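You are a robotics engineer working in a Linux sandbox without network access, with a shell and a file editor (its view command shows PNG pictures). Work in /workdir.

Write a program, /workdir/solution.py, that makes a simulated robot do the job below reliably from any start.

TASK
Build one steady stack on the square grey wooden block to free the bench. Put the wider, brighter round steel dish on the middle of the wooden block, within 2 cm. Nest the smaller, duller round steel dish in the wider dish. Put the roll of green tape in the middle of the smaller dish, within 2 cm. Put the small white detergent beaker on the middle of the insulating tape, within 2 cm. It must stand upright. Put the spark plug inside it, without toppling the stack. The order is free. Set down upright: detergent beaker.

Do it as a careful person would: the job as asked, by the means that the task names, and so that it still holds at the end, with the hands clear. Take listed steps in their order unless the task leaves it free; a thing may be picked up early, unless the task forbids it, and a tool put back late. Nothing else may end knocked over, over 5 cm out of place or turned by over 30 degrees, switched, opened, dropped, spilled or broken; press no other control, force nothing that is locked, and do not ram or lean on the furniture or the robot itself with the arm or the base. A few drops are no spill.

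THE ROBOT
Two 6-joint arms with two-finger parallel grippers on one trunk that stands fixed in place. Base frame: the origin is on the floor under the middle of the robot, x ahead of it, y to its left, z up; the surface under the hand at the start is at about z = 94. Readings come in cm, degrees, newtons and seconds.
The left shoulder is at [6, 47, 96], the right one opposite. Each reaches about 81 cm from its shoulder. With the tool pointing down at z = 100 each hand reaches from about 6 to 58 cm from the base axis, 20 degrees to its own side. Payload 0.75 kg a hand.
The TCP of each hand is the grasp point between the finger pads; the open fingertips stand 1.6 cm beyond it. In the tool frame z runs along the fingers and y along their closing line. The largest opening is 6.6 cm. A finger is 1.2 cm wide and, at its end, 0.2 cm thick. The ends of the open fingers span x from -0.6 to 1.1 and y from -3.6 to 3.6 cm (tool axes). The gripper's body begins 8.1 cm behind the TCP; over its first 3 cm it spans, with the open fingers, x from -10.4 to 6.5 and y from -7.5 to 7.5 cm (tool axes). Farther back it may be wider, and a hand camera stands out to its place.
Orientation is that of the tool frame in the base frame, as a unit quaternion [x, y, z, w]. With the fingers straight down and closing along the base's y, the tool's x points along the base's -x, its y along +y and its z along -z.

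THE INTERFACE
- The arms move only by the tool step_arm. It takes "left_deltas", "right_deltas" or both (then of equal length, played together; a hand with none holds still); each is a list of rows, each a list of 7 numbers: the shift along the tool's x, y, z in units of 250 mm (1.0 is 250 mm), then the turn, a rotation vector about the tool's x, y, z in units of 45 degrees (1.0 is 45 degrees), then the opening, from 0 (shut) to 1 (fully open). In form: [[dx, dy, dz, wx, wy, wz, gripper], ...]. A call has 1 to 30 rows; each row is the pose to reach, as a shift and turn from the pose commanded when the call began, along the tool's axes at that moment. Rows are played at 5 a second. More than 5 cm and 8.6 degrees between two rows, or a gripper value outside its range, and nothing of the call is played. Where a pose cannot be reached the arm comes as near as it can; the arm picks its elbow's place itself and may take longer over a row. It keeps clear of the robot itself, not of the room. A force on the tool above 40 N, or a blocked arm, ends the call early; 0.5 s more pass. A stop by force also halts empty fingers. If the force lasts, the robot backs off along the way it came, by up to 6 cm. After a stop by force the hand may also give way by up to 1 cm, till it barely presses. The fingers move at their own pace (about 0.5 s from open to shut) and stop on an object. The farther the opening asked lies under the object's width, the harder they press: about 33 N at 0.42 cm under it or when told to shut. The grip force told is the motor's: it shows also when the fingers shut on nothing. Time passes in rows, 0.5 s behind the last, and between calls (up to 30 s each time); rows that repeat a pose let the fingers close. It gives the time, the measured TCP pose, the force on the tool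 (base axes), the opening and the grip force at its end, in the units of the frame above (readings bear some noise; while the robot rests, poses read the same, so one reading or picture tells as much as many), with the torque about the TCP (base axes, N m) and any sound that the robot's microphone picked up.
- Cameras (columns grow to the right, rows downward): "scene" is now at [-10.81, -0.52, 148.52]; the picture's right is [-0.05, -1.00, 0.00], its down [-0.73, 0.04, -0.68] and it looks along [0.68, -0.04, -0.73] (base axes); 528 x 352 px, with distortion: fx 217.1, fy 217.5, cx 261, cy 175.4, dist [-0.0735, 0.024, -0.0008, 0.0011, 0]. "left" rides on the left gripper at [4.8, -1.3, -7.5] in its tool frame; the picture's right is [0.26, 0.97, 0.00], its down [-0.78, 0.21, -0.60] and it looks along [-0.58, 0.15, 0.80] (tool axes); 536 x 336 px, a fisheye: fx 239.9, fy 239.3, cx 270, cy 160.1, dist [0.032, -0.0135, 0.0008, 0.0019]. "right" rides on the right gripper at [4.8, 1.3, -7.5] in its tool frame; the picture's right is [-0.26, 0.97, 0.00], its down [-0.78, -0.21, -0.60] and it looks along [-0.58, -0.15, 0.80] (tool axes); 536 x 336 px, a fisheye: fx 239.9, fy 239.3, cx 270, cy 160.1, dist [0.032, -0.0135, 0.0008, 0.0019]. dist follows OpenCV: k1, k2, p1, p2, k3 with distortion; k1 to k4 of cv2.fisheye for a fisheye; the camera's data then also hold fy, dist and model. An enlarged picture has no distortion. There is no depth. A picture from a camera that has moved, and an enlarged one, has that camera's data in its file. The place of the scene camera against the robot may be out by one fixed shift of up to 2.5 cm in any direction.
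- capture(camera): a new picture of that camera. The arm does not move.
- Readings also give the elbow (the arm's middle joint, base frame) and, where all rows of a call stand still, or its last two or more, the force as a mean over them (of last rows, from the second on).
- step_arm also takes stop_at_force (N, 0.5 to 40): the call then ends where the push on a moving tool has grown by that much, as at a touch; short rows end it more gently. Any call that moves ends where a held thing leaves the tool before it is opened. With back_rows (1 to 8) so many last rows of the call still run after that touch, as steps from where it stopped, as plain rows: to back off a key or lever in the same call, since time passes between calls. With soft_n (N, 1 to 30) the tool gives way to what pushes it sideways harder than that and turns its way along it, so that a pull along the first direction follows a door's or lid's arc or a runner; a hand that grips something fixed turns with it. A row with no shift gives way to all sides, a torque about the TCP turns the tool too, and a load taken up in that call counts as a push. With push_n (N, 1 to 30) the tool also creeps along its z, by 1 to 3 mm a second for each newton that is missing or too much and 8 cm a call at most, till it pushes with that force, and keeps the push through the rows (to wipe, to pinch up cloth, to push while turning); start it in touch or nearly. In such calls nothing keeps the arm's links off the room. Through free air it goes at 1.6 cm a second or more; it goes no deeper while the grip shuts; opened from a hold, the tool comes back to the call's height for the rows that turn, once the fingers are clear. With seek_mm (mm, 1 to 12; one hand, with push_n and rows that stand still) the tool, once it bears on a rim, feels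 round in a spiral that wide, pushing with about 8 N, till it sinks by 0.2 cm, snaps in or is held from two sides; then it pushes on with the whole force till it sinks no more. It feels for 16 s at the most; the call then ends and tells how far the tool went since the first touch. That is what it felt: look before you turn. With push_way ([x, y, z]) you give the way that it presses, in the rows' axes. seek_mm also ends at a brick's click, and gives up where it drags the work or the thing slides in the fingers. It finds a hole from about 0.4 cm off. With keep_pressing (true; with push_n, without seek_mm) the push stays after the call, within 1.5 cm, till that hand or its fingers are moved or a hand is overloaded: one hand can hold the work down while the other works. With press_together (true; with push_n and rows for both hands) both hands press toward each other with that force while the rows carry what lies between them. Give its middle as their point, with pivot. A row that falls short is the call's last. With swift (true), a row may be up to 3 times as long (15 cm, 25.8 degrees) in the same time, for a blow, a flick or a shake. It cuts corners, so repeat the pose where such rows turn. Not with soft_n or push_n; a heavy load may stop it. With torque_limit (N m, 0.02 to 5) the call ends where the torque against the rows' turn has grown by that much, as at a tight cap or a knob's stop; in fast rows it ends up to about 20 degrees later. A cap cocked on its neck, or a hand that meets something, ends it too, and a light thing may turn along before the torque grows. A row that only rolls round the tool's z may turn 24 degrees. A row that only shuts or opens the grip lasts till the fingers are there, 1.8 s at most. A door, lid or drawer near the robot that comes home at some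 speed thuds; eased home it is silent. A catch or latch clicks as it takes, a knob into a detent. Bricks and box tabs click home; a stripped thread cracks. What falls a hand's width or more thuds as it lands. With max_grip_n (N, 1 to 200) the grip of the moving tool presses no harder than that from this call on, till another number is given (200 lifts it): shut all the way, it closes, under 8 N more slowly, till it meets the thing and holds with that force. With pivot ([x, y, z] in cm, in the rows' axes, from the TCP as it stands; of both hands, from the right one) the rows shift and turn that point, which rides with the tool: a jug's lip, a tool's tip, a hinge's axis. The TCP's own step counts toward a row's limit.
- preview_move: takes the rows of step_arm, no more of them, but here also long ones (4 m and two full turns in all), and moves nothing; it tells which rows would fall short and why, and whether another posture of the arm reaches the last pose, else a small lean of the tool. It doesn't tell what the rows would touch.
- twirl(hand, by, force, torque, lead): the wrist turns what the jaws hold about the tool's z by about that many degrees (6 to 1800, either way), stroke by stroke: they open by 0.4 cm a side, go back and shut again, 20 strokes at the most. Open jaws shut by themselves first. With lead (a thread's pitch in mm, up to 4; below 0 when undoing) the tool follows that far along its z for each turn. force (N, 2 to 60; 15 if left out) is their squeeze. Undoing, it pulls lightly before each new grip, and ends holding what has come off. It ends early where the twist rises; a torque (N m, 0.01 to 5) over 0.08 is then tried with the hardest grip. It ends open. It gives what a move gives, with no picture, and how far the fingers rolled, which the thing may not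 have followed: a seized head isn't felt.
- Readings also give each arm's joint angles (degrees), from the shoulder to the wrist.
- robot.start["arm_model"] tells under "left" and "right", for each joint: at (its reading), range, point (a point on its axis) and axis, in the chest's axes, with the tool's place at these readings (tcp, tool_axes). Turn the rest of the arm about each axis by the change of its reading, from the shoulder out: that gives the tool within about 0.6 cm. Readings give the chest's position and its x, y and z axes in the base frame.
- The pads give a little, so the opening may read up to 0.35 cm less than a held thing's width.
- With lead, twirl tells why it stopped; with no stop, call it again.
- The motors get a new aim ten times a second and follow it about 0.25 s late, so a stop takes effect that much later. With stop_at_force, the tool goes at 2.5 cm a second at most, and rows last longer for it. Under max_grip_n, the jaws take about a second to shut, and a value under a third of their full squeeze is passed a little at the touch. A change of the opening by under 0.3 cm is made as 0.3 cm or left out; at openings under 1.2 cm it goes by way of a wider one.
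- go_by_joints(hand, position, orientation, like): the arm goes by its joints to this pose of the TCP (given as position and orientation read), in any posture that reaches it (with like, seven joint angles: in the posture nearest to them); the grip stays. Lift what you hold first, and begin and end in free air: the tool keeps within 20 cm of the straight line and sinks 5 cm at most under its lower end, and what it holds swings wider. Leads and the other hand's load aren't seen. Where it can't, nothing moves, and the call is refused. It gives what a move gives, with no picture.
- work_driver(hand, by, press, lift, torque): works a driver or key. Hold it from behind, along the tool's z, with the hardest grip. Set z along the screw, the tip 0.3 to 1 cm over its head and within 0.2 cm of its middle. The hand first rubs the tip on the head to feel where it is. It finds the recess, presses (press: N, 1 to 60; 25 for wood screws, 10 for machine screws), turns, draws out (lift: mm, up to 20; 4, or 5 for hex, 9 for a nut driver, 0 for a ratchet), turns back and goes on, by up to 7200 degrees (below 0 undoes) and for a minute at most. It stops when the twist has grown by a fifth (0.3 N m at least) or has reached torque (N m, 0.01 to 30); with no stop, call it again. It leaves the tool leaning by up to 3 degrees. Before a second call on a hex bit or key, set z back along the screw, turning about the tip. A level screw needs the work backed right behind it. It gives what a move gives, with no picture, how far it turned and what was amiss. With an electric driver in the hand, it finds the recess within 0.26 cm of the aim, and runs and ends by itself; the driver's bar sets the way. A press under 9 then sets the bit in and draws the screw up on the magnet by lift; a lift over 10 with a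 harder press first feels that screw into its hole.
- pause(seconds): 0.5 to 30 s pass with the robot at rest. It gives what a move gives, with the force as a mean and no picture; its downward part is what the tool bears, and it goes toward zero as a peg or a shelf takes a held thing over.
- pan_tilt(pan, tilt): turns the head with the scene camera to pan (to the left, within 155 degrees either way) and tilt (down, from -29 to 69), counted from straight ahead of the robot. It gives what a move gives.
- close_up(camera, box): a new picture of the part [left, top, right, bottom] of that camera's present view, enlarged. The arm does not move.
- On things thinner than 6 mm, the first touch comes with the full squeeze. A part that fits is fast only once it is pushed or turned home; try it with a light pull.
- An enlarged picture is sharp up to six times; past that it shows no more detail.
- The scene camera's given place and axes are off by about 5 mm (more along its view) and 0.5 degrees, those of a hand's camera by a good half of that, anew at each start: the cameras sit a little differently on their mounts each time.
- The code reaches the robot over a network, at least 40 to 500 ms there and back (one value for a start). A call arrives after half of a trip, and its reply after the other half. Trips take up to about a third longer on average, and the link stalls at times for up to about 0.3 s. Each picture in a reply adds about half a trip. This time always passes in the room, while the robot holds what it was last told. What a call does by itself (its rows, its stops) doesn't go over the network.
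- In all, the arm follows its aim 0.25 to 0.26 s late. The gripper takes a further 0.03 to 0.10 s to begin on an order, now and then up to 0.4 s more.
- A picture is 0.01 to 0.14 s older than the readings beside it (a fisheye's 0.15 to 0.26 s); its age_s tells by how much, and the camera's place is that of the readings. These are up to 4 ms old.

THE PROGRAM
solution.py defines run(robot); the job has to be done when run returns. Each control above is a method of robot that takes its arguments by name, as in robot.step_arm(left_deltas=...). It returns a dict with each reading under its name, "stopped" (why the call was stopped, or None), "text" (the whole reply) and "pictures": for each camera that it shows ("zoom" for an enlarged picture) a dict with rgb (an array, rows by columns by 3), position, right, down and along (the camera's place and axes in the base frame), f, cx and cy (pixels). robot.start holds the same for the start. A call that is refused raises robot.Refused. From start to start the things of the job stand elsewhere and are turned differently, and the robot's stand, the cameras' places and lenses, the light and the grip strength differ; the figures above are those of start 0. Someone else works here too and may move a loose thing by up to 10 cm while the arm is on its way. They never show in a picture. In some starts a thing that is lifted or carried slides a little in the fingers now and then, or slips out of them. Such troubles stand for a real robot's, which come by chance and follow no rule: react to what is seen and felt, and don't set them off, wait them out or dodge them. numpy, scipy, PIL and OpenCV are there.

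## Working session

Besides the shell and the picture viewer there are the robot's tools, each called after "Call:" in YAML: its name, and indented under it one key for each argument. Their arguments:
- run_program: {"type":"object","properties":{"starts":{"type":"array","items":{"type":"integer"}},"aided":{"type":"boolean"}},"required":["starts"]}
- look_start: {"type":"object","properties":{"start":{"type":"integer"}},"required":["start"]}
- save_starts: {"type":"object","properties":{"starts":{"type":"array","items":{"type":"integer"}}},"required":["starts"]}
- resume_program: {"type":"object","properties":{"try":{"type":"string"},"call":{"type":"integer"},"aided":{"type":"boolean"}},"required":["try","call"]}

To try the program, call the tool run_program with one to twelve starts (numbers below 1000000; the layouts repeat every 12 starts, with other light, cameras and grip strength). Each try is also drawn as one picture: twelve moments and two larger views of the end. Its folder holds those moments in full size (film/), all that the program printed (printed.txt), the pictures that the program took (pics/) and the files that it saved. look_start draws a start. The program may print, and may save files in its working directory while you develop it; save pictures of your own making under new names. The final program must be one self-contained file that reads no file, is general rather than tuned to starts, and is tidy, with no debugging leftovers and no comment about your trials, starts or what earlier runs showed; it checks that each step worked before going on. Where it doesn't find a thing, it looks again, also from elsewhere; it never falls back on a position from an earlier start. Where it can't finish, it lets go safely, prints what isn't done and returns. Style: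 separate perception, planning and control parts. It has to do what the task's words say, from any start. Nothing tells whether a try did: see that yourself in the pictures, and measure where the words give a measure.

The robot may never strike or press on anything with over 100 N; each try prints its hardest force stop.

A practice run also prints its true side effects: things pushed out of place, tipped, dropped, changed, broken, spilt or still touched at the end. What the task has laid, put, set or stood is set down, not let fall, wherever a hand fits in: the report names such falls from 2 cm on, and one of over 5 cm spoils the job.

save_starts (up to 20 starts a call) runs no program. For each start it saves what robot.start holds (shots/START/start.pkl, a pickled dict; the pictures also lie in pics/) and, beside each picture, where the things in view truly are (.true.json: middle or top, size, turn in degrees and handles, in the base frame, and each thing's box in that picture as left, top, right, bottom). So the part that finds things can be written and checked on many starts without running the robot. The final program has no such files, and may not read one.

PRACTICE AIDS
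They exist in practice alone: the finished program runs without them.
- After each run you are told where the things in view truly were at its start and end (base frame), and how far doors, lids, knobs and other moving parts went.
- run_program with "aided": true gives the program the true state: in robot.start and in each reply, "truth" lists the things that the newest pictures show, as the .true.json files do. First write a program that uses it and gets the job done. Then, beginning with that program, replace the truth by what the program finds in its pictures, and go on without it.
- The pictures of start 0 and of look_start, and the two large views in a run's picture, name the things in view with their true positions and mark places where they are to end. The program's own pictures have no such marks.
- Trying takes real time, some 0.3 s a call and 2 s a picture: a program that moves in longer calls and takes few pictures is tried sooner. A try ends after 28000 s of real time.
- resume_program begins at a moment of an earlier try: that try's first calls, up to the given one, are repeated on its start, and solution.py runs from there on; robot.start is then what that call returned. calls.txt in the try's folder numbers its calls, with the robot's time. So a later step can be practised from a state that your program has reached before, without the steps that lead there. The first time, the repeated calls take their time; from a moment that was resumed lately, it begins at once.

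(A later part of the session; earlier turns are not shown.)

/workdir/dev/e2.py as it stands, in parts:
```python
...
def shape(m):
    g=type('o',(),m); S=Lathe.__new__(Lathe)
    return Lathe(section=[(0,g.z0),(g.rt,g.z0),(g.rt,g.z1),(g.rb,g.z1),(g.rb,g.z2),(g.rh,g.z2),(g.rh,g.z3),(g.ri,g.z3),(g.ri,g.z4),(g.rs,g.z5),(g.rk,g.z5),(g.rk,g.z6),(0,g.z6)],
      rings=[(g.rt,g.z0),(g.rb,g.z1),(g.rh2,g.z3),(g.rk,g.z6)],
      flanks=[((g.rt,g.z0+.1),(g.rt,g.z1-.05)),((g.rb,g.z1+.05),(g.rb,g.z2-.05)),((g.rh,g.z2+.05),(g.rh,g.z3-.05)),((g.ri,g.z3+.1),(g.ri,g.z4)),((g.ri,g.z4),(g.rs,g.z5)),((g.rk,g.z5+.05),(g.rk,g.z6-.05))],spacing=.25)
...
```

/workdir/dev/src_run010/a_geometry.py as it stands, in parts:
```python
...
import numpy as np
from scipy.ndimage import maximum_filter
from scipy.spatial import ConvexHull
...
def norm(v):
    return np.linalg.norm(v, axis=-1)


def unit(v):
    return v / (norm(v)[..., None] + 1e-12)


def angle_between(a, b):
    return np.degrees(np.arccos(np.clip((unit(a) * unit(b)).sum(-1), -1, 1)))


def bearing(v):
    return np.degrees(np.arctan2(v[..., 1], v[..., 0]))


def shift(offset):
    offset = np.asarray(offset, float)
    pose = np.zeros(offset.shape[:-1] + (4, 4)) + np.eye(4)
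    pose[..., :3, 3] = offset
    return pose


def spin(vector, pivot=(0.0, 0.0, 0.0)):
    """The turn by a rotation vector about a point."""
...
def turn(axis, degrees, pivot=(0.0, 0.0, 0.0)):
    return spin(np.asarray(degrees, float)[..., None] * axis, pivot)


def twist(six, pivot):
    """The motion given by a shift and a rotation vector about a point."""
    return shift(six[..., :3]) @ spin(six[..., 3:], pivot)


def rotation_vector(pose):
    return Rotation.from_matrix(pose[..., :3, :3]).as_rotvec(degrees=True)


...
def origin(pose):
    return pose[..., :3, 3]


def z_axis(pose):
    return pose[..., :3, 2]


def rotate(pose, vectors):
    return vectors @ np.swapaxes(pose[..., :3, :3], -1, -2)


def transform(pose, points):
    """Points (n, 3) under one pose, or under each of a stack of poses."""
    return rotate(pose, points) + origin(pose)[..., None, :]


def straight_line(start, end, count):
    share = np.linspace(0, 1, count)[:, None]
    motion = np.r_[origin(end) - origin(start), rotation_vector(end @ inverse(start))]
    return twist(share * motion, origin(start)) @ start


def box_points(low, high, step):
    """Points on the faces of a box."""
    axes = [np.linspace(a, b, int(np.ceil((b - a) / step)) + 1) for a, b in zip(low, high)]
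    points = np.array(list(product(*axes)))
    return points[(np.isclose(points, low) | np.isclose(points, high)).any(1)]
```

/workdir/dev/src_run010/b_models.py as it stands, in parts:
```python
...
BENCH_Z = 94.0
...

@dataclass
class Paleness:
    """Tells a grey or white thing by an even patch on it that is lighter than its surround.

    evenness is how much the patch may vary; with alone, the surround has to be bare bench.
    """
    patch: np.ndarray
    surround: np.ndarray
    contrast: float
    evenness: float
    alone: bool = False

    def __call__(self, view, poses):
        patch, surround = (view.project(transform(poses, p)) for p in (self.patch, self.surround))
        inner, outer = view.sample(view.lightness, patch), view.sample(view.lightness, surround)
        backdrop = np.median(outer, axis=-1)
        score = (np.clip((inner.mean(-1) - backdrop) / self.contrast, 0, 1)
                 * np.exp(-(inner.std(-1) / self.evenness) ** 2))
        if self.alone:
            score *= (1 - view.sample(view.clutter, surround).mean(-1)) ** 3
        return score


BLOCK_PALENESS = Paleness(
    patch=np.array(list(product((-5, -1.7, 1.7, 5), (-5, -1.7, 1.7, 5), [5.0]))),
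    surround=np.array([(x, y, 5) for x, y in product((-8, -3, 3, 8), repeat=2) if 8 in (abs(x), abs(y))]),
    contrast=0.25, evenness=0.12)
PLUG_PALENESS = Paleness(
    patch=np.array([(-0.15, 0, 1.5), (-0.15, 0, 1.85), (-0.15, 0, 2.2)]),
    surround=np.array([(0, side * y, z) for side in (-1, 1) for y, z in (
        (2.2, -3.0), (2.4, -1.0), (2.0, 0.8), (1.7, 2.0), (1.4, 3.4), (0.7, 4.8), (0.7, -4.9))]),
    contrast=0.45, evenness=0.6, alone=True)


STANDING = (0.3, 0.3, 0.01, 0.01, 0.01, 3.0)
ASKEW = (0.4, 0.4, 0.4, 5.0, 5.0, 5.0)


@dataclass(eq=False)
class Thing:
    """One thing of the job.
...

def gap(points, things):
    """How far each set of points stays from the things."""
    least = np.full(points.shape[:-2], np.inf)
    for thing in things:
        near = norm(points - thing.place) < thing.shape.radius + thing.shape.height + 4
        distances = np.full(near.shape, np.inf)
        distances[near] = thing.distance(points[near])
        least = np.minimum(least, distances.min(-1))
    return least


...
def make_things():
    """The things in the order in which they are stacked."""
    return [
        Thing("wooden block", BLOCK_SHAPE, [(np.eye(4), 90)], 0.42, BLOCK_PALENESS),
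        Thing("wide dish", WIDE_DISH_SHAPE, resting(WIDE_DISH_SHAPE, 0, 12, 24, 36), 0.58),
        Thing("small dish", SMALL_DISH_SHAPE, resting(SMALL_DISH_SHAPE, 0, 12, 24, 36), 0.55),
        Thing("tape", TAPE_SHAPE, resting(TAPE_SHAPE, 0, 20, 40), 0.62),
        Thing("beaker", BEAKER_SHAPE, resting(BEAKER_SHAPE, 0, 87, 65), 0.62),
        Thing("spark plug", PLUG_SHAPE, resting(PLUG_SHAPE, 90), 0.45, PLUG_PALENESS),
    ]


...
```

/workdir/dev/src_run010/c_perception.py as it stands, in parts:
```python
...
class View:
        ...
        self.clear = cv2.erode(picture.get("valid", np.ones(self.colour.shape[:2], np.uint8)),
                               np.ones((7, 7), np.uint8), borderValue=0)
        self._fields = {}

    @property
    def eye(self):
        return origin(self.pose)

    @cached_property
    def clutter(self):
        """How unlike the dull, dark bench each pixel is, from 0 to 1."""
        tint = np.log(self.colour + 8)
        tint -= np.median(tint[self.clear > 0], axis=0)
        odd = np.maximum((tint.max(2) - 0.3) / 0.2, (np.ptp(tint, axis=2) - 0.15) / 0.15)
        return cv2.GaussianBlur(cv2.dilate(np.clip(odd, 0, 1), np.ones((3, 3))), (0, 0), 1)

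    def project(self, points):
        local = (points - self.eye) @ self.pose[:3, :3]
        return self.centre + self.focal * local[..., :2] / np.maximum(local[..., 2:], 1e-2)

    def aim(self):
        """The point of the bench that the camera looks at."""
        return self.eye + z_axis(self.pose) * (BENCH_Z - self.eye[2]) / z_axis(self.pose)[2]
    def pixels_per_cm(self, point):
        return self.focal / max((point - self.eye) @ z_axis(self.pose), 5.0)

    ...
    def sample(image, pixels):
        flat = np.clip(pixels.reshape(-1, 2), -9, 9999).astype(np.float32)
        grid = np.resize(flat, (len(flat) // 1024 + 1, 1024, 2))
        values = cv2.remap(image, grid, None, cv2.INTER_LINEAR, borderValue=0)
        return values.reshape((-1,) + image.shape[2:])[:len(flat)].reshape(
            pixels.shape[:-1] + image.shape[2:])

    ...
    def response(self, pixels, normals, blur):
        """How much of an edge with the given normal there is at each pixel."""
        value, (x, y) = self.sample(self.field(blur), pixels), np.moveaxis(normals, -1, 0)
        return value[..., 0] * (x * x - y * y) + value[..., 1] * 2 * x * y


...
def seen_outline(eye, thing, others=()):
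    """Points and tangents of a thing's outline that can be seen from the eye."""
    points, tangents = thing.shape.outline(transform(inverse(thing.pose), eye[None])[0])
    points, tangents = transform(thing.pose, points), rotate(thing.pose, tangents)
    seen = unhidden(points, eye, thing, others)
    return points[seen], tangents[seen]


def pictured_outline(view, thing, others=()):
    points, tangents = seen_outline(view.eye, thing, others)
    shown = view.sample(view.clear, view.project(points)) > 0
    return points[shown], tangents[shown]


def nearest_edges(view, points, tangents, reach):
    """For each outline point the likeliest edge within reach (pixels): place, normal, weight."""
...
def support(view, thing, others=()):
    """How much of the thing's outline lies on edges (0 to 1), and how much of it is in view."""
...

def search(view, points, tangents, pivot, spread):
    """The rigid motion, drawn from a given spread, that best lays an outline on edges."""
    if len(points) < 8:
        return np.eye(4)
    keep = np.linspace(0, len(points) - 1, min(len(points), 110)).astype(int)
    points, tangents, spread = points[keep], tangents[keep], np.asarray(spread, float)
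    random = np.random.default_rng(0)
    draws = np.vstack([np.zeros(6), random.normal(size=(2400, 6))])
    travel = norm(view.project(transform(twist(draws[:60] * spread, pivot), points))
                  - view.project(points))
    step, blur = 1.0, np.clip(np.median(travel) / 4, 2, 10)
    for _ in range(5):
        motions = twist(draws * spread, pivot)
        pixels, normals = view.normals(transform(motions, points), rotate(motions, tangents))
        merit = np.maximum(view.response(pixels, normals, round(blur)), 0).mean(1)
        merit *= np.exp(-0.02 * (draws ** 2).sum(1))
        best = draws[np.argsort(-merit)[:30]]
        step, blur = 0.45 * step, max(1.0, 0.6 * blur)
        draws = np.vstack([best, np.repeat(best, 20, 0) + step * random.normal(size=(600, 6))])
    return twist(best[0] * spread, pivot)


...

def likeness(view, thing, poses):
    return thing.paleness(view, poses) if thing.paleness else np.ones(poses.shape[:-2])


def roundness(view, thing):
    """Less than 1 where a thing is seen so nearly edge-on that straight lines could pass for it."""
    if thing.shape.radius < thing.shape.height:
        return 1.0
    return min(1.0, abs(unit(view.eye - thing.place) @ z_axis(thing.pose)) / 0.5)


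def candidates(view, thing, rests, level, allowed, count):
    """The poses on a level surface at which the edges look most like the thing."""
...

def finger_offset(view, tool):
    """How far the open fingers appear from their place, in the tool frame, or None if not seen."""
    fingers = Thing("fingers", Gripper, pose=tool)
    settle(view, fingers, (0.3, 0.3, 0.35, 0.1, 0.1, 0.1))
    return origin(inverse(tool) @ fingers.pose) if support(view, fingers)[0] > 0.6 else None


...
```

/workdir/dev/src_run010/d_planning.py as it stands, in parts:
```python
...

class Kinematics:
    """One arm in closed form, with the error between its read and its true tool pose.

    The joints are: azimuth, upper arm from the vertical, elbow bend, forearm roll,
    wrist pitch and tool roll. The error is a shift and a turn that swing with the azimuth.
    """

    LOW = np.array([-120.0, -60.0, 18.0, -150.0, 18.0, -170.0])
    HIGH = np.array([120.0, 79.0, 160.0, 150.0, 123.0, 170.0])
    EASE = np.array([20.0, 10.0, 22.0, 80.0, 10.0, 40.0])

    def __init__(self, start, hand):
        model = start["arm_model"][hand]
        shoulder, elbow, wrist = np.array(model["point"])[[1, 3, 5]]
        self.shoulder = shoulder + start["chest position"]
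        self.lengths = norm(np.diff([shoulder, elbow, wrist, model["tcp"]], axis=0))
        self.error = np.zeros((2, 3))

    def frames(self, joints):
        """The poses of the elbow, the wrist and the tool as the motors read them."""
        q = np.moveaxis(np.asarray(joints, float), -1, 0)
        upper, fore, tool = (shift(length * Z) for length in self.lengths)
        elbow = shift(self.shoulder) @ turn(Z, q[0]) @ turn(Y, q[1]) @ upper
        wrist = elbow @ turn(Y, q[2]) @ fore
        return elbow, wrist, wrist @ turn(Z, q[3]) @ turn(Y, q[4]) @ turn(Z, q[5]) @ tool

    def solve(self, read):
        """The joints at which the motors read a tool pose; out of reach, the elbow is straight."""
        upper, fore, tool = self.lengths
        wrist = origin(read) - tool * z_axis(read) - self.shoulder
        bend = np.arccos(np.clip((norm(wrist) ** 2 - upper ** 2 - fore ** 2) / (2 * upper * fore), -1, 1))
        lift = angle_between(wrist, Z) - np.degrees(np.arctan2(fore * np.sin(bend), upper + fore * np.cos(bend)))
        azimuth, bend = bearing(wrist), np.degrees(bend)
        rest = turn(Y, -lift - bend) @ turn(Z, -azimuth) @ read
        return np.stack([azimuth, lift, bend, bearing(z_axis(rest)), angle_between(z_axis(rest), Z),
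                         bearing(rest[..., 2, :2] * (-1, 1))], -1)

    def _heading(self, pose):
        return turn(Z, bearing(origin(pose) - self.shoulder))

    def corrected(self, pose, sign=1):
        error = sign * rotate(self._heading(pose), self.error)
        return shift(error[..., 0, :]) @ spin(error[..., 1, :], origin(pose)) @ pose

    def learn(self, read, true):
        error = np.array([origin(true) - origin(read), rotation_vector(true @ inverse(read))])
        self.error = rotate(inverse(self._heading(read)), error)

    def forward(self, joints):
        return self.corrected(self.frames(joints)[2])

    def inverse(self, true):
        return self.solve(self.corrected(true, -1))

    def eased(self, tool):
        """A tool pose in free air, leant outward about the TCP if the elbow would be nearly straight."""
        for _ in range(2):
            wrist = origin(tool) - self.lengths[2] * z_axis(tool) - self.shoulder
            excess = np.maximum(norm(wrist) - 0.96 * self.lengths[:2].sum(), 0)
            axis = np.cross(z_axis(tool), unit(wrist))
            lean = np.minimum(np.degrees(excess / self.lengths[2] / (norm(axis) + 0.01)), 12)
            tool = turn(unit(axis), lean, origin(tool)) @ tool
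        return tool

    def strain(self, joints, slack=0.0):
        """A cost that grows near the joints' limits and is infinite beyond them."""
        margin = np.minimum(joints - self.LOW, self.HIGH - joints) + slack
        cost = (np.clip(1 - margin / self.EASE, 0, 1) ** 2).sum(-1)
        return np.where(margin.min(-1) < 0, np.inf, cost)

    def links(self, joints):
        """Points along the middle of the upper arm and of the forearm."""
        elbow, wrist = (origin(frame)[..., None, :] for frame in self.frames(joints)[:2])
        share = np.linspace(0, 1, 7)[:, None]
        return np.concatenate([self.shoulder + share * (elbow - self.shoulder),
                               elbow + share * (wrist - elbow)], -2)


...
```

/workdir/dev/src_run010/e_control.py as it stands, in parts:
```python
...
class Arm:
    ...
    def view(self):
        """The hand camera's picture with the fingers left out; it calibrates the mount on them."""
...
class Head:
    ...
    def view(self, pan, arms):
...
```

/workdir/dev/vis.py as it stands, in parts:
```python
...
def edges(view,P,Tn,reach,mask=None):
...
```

```bash
cd /workdir && python3 - <<'EOF'
import re
def sub(path, old, new, count=1):
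    s=open(path).read()
    assert s.count(old)>=1, (path, old[:60])
    open(path,'w').write(s.replace(old,new,count))
def between(path, a, b, new):
    s=open(path).read(); i=s.index(a); j=s.index(b,i) if b else len(s)
    open(path,'w').write(s[:i]+new+s[j:])
open('dev/ed.py','w').write('''
def sub(path, old, new, count=1):
    path='/workdir/'+path; s=open(path).read()
    assert s.count(old)>=1, (path, old[:60])
    open(path,'w').write(s.replace(old,new,count))
def between(path, a, b, new):
    path='/workdir/'+path; s=open(path).read(); i=s.index(a); j=s.index(b,i) if b else len(s)
    open(path,'w').write(s[:i]+new+s[j:])
''')
G='src/a_geometry.py'
between(G,'def straight_line','def box_points','''def displacement(start, end):
    """The shift, and the turn about its own origin, that take one pose to another."""
    return np.concatenate([origin(end) - origin(start), rotation_vector(end @ inverse(start))], -1)


def straight_line(start, end, count):
    share = np.linspace(0, 1, count)[:, None]
    return twist(share * displacement(start, end), origin(start)) @ start


''')

M='src/b_models.py'
between(M,'    def __call__(self, view, poses):','BLOCK_PALENESS =','''    def __call__(self, view, poses):
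        patch, surround = (view.project(transform(poses, p)) for p in (self.patch, self.surround))
        shown = view.sample(view.clear, patch) + 1e-6
        inner, outer = view.sample(view.lightness, patch), view.sample(view.lightness, surround)
        level = np.average(inner, -1, shown)
        variance = np.average((inner - level[..., None]) ** 2, -1, shown)
        backdrop = np.median(np.where(view.sample(view.clear, surround), outer, view.backdrop), axis=-1)
        score = np.clip((level - backdrop) / self.contrast, 0, 1) * np.exp(-variance / self.evenness ** 2)
        if self.alone:
            score *= (1 - view.sample(view.clutter, surround).mean(-1)) ** 3
        return score * (shown.mean(-1) > 0.15)


''')
between(M,'STANDING = (0.3','def gap(points','''# How far a pose may be off, as a shift and a turn.
STANDING = np.array([0.4, 0.4, 0.01, 0.01, 0.01, 3.0])
ASKEW = np.array([0.4, 0.4, 0.4, 5.0, 5.0, 5.0])


@dataclass(eq=False)
class Thing:
    """One thing of the job.

    rests lists the ways it can lie on a level surface, the usual one first, each as
    (pose, period of its turn).
    proof is the share of its outline that has to lie on edges for it to count as seen.
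    paleness helps to find a thing on the bench whose outline alone is not distinct.
    pose is None while it is not known; last_place then tells where it was lost.
    level says that it is known to rest as usual, on the bench or on the seat of another thing.
    sightings counts the pictures that have shown it at its pose.
    confirmed says that the pictures leave no doubt that it is still there.
    """
    name: str
    shape: object
    rests: list = ()
    proof: float = 0.5
    paleness: Paleness = None
    pose: np.ndarray = None
    last_place: np.ndarray = None
    level: bool = False
    sightings: int = 0
    confirmed: bool = False

    @property
    def place(self):
        return origin(self.pose)

    @property
    def doubt(self):
        return (STANDING if self.level else ASKEW) * max(0.75 ** self.sightings, 0.4)

    def distance(self, points):
        return self.shape.distance((points - self.place) @ self.pose[:3, :3])

    def skin(self):
        return transform(self.pose, self.shape.skin)

    def seat(self):
        return self.place + self.shape.seat * Z

    def on_bench(self):
        return self.skin()[:, 2].min() < BENCH_Z + 1.5

    def expect(self, pose, level=False):
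        """Believe it to be at a new pose, which pictures have yet to confirm."""
        self.pose, self.level, self.sightings, self.confirmed = pose, level, 0, False

    def lose(self):
        self.last_place = self.place
        self.expect(None)


''')
sub(M,'[(np.eye(4), 90)], 0.42,','[(np.eye(4), 90)], 0.52,')

P='src/c_perception.py'
sub(P,'''    @cached_property
    def clutter(self):''','''    @cached_property
    def backdrop(self):
        """The usual lightness of the picture, which is that of the bench."""
        return np.median(self.lightness[self.clear > 0])

    @cached_property
    def clutter(self):''')
between(P,'def search(view','def likeness','''@dataclass
class Prior:
    """Where something is believed to be, with the covariance of its shift and its turn about a pivot."""
    pose: np.ndarray
    covariance: np.ndarray
    pivot: np.ndarray

    @classmethod
    def within(cls, pose, spread, frame=None):
        """A prior whose spread is given along the axes of a frame, or else about the pose's origin."""
        frame = shift(origin(pose)) if frame is None else frame
        root = np.kron(np.eye(2), frame[:3, :3]) * spread
        return cls(pose, root @ root.T, origin(frame))

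    def widened(self, factor):
        return replace(self, covariance=factor ** 2 * self.covariance)

    def departure(self, pose):
        return displacement(shift(self.pivot), pose @ inverse(self.pose) @ shift(self.pivot))


def search(view, points, tangents, prior):
    """The rigid motion, within a prior's spread, that best lays an outline on edges."""
    if len(points) < 8:
        return np.eye(4)
    keep = np.linspace(0, len(points) - 1, min(len(points), 110)).astype(int)
    points, tangents, root = points[keep], tangents[keep], np.linalg.cholesky(prior.covariance).T
    random = np.random.default_rng(0)
    draws = np.vstack([np.zeros(6), random.normal(size=(2400, 6))])
    travel = norm(view.project(transform(twist(draws[:60] @ root, prior.pivot), points))
                  - view.project(points))
    step, blur = 1.0, np.clip(np.median(travel) / 4, 2, 10)
    for _ in range(5):
        motions = twist(draws @ root, prior.pivot)
        pixels, normals = view.normals(transform(motions, points), rotate(motions, tangents))
        merit = np.maximum(view.response(pixels, normals, round(blur)), 0).mean(1)
        merit *= np.exp(-0.02 * (draws ** 2).sum(1))
        best = draws[np.argsort(-merit)[:30]]
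        step, blur = 0.45 * step, max(1.0, 0.6 * blur)
        draws = np.vstack([best, np.repeat(best, 20, 0) + step * random.normal(size=(600, 6))])
    return twist(best[0] @ root, prior.pivot)


def adjust(view, priors, others=(), camera=None, reaches=(5, 3, 2, 2)):
    """Fit the poses of things ({thing: Prior}), and the camera's if it has a prior, to the edges.

    Gives the covariance that is left of the camera's.
    """
    bodies = list(priors.items()) + [(view, camera or Prior.within(view.pose, 1e-4))]
    stiffness = np.linalg.inv(block_diag(*(prior.covariance for _, prior in bodies)))
    for reach in reaches:
        matches = []
        for thing in priors:
            points, tangents = pictured_outline(view, thing, others)
            matches.append((transform(inverse(thing.pose), points),
                            *nearest_edges(view, points, tangents, reach)))
        for _ in range(3):
            departures = [prior.departure(body.pose) for body, prior in bodies]
            pivots = [prior.pivot + d[:3] for (_, prior), d in zip(bodies, departures)]
            normal, gradient = stiffness.copy(), stiffness @ np.concatenate(departures)
            for k, (thing, (local, found, normals, quality)) in enumerate(zip(priors, matches)):
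                points = transform(thing.pose, local)
                pixels = view.project(points)
                error = ((pixels - found) * normals).sum(1)
                pull = np.stack([((view.project(points + 1e-3 * axis) - pixels) * normals).sum(1)
                                 for axis in (X, Y, Z)], 1) * 1e3
                jacobian = np.zeros((len(points), len(stiffness)))
                for block, sign in ((k, 1), (len(priors), -1)):
                    moment = np.radians(np.cross(points - pivots[block], pull))
                    jacobian[:, 6 * block:6 * block + 6] = sign * np.c_[pull, moment]
                noise = 1.0 + 0.08 * view.pixels_per_cm(origin(thing.pose))
                weight = quality / (1 + (error / (0.35 * reach)) ** 2) / noise ** 2
                normal += jacobian.T @ (jacobian * weight[:, None])
                gradient += jacobian.T @ (weight * error)
            steps = -np.linalg.solve(normal, gradient).reshape(-1, 6)
            for (body, _), step, pivot in zip(bodies, steps, pivots):
                body.pose = twist(step, pivot) @ body.pose
    return np.linalg.inv(normal)[-6:, -6:]


def settled(view, thing, prior, others=()):
    """A copy of a thing, moved from its prior on to its outline in the picture."""
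    trial = replace(thing, pose=prior.pose)
    trial.pose = search(view, *seen_outline(view.eye, trial, others), prior) @ trial.pose
    adjust(view, {trial: prior}, others)
    return trial


''')
between(P,'def finger_offset',None,'''def finger_offset(view):
    """How far the open fingers appear from their place in the tool frame, or None if not seen."""
    prior = Prior.within(np.eye(4), (0.3, 0.3, 0.35, 0.1, 0.1, 0.1))
    fingers = settled(view, Thing("fingers", Gripper), prior)
    return fingers.place if support(view, fingers)[0] > 0.6 else None


@dataclass
class Fit:
    """One reading of a picture: the poses of the camera and the things, and those things that it shows."""
    merit: float
    poses: dict
    seen: list
    covariance: np.ndarray
    complete: bool


class Scene:
    """What is believed about the things, and how pictures change that."""

    GLIMPSE, FAIR_VIEW = 0.12, 0.3
    NEAR = 42.0

    def __init__(self):
        self.things = make_things()
        self.held = None
        self.phantoms = []
        self.area = np.zeros((0, 3))

    def standing(self, but=None):
        """The things with a known pose that are not in a hand."""
        return [t for t in self.things if t.pose is not None and t not in (self.held, but)]

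    def missing(self):
        return [t for t in self.things if t.pose is None]

    def pile(self, thing):
        """A thing with those that lie over or under it."""
        return [other for other in self.standing()
                if norm((other.place - thing.place)[:2]) < max(thing.shape.radius, other.shape.radius)]

    def widen_area(self):
        """The work area is the part of the bench between the places where the things have stood."""
        points = np.vstack([self.area] + [t.skin() for t in self.standing() if t.confirmed])
        self.area = points[ConvexHull(points[:, :2]).vertices] * (1, 1, 0) + BENCH_Z * Z

    def margin(self, points):
        """How far inside the work area each point lies, seen from above."""
        inward = np.cross(Z, unit(np.roll(self.area, -1, 0) - self.area))
        return (points @ inward.T - (self.area * inward).sum(1)).min(-1)

    def confirm(self, thing):
        """Note that a thing has been seen. If it rests as usual, that tells its height and its tilt."""
        thing.confirmed, thing.sightings = True, thing.sightings + 1
        rest = thing.rests[0][0]
        under = [other for other in self.pile(thing) if self.things.index(other) < self.things.index(thing)]
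        base = under[-1] if under else None
        rise = (base.seat()[2] if base else BENCH_Z) + origin(rest)[2] - thing.place[2]
        axis = z_axis(turn(Z, bearing(z_axis(thing.pose))) @ rest)
        if abs(rise) < 0.6 and angle_between(z_axis(thing.pose), axis) < 5:
            righting = spin(np.degrees(np.cross(z_axis(thing.pose), axis)), thing.place)
            thing.pose, thing.level = shift(rise * Z) @ righting @ thing.pose, True
            if base:
                for other in under:
                    other.confirmed = True

    def refute(self, thing):
        """Note that a thing is not where it was believed to be. A mere likeness is not taken for it again."""
        if thing.sightings == 0:
            self.phantoms.append((thing, thing.place))
        thing.lose()

    def shows(self, view, thing, others, margin=0.0):
        score, share = support(view, thing, others)
        return score >= thing.proof + margin and share >= self.GLIMPSE and (
            thing.sightings > 0 or not thing.on_bench() or likeness(view, thing, thing.pose) > 0.15)

    def denies(self, view, thing):
        """Whether the picture has a near, open view of a thing's place and nothing like it is there."""
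        score, share = support(view, thing, self.standing())
        return score < 0.33 and share > 0.5 and norm(thing.place - view.eye) < self.NEAR

    def in_view(self, view, share):
        others = self.standing()
        return [t for t in others if support(view, t, others)[1] >= share]

    def _fit(self, view, camera, expected):
        others, priors = self.standing(), {t: Prior.within(t.pose, t.doubt) for t in expected}
        points, tangents = map(np.vstack, zip(*(pictured_outline(view, t, others) for t in expected)))
        view.pose = inverse(search(view, points, tangents, camera)) @ view.pose
        adjust(view, priors, others, camera, (8, 5, 3))
        stragglers = [thing for thing in expected if not self.shows(view, thing, others)]
        complete = True
        for thing in stragglers:
            thing.pose, rest = priors.pop(thing).pose, self.standing(but=thing)
            if support(view, thing, rest)[1] > self.FAIR_VIEW:
                complete = False
                prior = Prior.within(thing.pose, 2 * (STANDING if thing.level else ASKEW))
                trial = settled(view, thing, prior, rest)
                if self.shows(view, trial, rest, margin=0.1):
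                    thing.pose, priors[thing] = trial.pose, prior
        covariance = adjust(view, priors, others, camera, (3, 2))
        merit = sum(score * np.sqrt(share) * (0.7 if thing in stragglers else 1.0)
                    for thing in priors for score, share in [support(view, thing, others)])
        return Fit(merit, {body: body.pose for body in expected + [view]}, list(priors), covariance, complete)

    def register(self, view, camera):
        """Correct the camera's pose by the things in its picture, and theirs.

        Gives the things that were seen and the covariance that is left of the camera's.
        """
        expected = self.in_view(view, self.GLIMPSE)
        if not expected:
            return [], camera.covariance
        before, best = {body: body.pose for body in expected + [view]}, None
        for width, handicap in ((1.3, 0.0), (3.0, 0.15)):
            fit = self._fit(view, camera.widened(width), expected)
            if best is None or fit.merit > best.merit + handicap:
                best = fit
            for body, pose in before.items():
                body.pose = pose
            if best.complete:
                break
        for body, pose in best.poses.items():
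            body.pose = pose
        return best.seen, best.covariance

    def track(self, view, thing, tips, fresh):
        """Follow a held thing, which may slide or swing about the fingertips; tell whether it was seen."""
        prior = Prior.within(thing.pose, (0.1, 0.05, 0.12, 1.5, 2.0, 1.0), tips)
        others, best = self.standing(), 0.0
        for width, handicap in ((2.5, 0.0), (6, 0.1)) if fresh else ((1, 0.0), (2.5, 0.04), (6, 0.14)):
            trial = settled(view, thing, prior.widened(width), others)
            score, share = support(view, trial, others)
            if share >= 0.15 and score - handicap > max(best, thing.proof):
                best, thing.pose = score - handicap, trial.pose
            if best > 0.75:
                break
        return best > 0

    def _best_match(self, view, thing, rests, spread, level, centre, reach):
        """The score and the pose of what looks most like a thing on one level surface."""
        others = self.standing(but=thing)
        room = 0.5 * min(thing.shape.radius, 3)

        def allowed(places):
            free = norm((places - centre)[..., :2]) < reach
            for other in others:
                if other.place[2] < level + 1.5:
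                    free &= other.distance(places + (room + 0.3) * Z) > room
            for phantom, place in self.phantoms:
                if phantom is thing and norm(place - view.eye) > self.NEAR:
                    free &= norm((places - place)[..., :2]) > 3
            return free

        best = 0.0, None
        for pose in candidates(view, thing, rests, level, allowed, 16 if thing.paleness else 5):
            trial = settled(view, thing, Prior.within(pose, spread), others)
            score, share = support(view, trial, others)
            score *= likeness(view, thing, trial.pose) ** 0.25 * min(1, share / 0.55) * roundness(view, trial)
            if score > best[0] and gap(trial.skin(), others) > -0.8:
                best = score, trial.pose
        return best

    def find(self, view, thing, centre, reach, anyhow=False):
        """Search the bench around a point for a thing; tell whether it was found.

        With anyhow it may also lie on the things that come before it, askew, or on its side.
        """
        surfaces, attitudes = [(BENCH_Z, centre, reach)], [(thing.rests[:1], 1.2 * STANDING, -0.05)]
        if anyhow:
            surfaces += [(base.seat()[2], base.place, base.shape.radius)
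                         for base in self.things[:self.things.index(thing)] if base.pose is not None]
            attitudes.append((thing.rests[1:], 1.5 * ASKEW, 0.1))
        for rests, spread, margin in attitudes:
            matches = [self._best_match(view, thing, rests, spread, *surface) for surface in surfaces]
            score, pose = max(matches, key=lambda match: match[0])
            if score > thing.proof + margin:
                thing.expect(pose, level=margin < 0)
                thing.confirmed = thing.level and not thing.paleness and score > 0.7
                return True
        return False

    def find_inside(self, view, thing, cup):
        """Search a cup for a rod that leans in it; tell whether it was found."""
        others, best = self.standing(but=thing), (0.0, None)
        for way, lean, end in product(range(0, 360, 30), (16, 28), (0, 180)):
            pose = (shift(cup.seat() + 0.1 * Z) @ turn(Z, way) @ shift((1.9 - lean / 9) * X)
                    @ turn(Y, lean) @ shift(thing.shape.height * Z) @ turn(Y, end))
            trial = replace(thing, pose=pose)
            adjust(view, {trial: Prior.within(pose, (0.3, 0.3, 0.15, 4, 4, 4))}, others, reaches=(9, 5, 3))
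            score, share = support(view, trial, others)
            best = max(best, (score * min(1, share / 0.5), trial.pose), key=lambda match: match[0])
        if best[0] > 0.33:
            thing.expect(best[1])
            thing.confirmed = True
        return best[0] > 0.33


''')
sub(G,'from scipy.ndimage','from scipy.linalg import block_diag\nfrom scipy.ndimage')

D='src/d_planning.py'
between(D,'class Kinematics:','    def eased(self','''class Kinematics:
    """One arm in closed form, with a running estimate of the error between its read and its true pose.

    The joints are: azimuth, upper arm from the vertical, elbow bend, forearm roll,
    wrist pitch and tool roll. The error is made of the joints' offsets, a shift of the
    shoulder against the scene, a shift of the tool, and a shift and a turn of the tool
    that hold only near the present posture.
    """

    LOW = np.array([-120.0, -60.0, 18.0, -150.0, 18.0, -170.0])
    HIGH = np.array([120.0, 79.0, 160.0, 150.0, 123.0, 170.0])
    EASE = np.array([20.0, 10.0, 22.0, 80.0, 10.0, 40.0])
    OFFSETS, SHOULDER, TOOL, LOCAL = slice(0, 6), slice(6, 9), slice(9, 12), slice(12, 18)
    SPREAD = np.repeat((0.8, 2.3, 1.5, 0.4, 0.25, 0.18, 0.9), (3, 3, 2, 1, 3, 3, 3))

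    def __init__(self, start, hand):
        model = start["arm_model"][hand]
        shoulder, elbow, wrist = np.array(model["point"])[[1, 3, 5]]
        self.mount = shoulder + start["chest position"]
        self.lengths = norm(np.diff([shoulder, elbow, wrist, model["tcp"]], axis=0))
        self.error, self.covariance = np.zeros(18), np.diag(self.SPREAD ** 2)
        self.posture = np.zeros(6)

    @property
    def shoulder(self):
        return self.mount + self.error[self.SHOULDER]

    def frames(self, joints):
        """The poses of the elbow, the wrist and the tool as the motors read them."""
        q = np.moveaxis(np.asarray(joints, float), -1, 0)
        upper, fore, tool = (shift(length * Z) for length in self.lengths)
        elbow = shift(self.mount) @ turn(Z, q[0]) @ turn(Y, q[1]) @ upper
        wrist = elbow @ turn(Y, q[2]) @ fore
        return elbow, wrist, wrist @ turn(Z, q[3]) @ turn(Y, q[4]) @ turn(Z, q[5]) @ tool

    def solve(self, read):
        """The joints at which the motors read a tool pose; out of reach, the elbow is straight."""
        upper, fore, tool = self.lengths
        wrist = origin(read) - tool * z_axis(read) - self.mount
        bend = np.arccos(np.clip((norm(wrist) ** 2 - upper ** 2 - fore ** 2) / (2 * upper * fore), -1, 1))
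        lift = angle_between(wrist, Z) - np.degrees(np.arctan2(fore * np.sin(bend), upper + fore * np.cos(bend)))
        azimuth, bend = bearing(wrist), np.degrees(bend)
        rest = turn(Y, -lift - bend) @ turn(Z, -azimuth) @ read
        return np.stack([azimuth, lift, bend, bearing(z_axis(rest)), angle_between(z_axis(rest), Z),
                         bearing(rest[..., 2, :2] * (-1, 1))], -1)

    def _tool_error(self, error):
        return shift(error[..., self.TOOL]) @ twist(error[..., self.LOCAL], np.zeros(3))

    def forward(self, joints, error=None):
        """The true tool pose at the joints' readings."""
        error = self.error if error is None else error
        return (shift(error[..., self.SHOULDER]) @ self.frames(joints + error[..., self.OFFSETS])[2]
                @ self._tool_error(error))

    def inverse(self, true):
        """The joints' readings at a true tool pose."""
        return self.solve(shift(-self.error[self.SHOULDER]) @ true
                          @ inverse(self._tool_error(self.error))) - self.error[self.OFFSETS]

    def _sensitivity(self):
        nudged = self.forward(self.posture, self.error + 0.01 * np.eye(18))
        return displacement(self.forward(self.posture), nudged).T / 0.01

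    def predict(self, joints):
        """Carry the estimate over to a new posture; gives the covariance of the tool pose there."""
        kept = np.ones(18)
        kept[self.LOCAL] = np.exp(-(norm(joints - self.posture) + 4) / 50)
        self.posture, self.error = joints, kept * self.error
        self.covariance = np.outer(kept, kept) * self.covariance + np.diag((1 - kept ** 2) * self.SPREAD ** 2)
        sensitivity = self._sensitivity()
        return sensitivity @ self.covariance @ sensitivity.T

    def correct(self, true, left):
        """Take in the tool pose that a picture shows, with the covariance that is left of it."""
        sensitivity = self._sensitivity()
        expected = sensitivity @ self.covariance @ sensitivity.T
        gain = self.covariance @ sensitivity.T @ np.linalg.inv(expected)
        for _ in range(2):
            self.error = self.error + gain @ displacement(self.forward(self.posture), true)
        learnt = expected @ np.linalg.solve(expected + 2 * left, expected)
        self.covariance = self.covariance - gain @ learnt @ gain.T

    def stand_beside(self, other):
        """Start from the shift against the scene that the other arm has found."""
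        self.error[self.SHOULDER] = other.error[self.SHOULDER]
        self.covariance[self.SHOULDER, self.SHOULDER] = 0.7 ** 2 * np.eye(3)

''')
sub(D,'''        elbow, wrist = (origin(frame)[..., None, :] for frame in self.frames(joints)[:2])
''','''        elbow, wrist = (origin(frame)[..., None, :] + self.error[self.SHOULDER]
                        for frame in self.frames(joints)[:2])
''')
EOF
```

```text
(no output)
```

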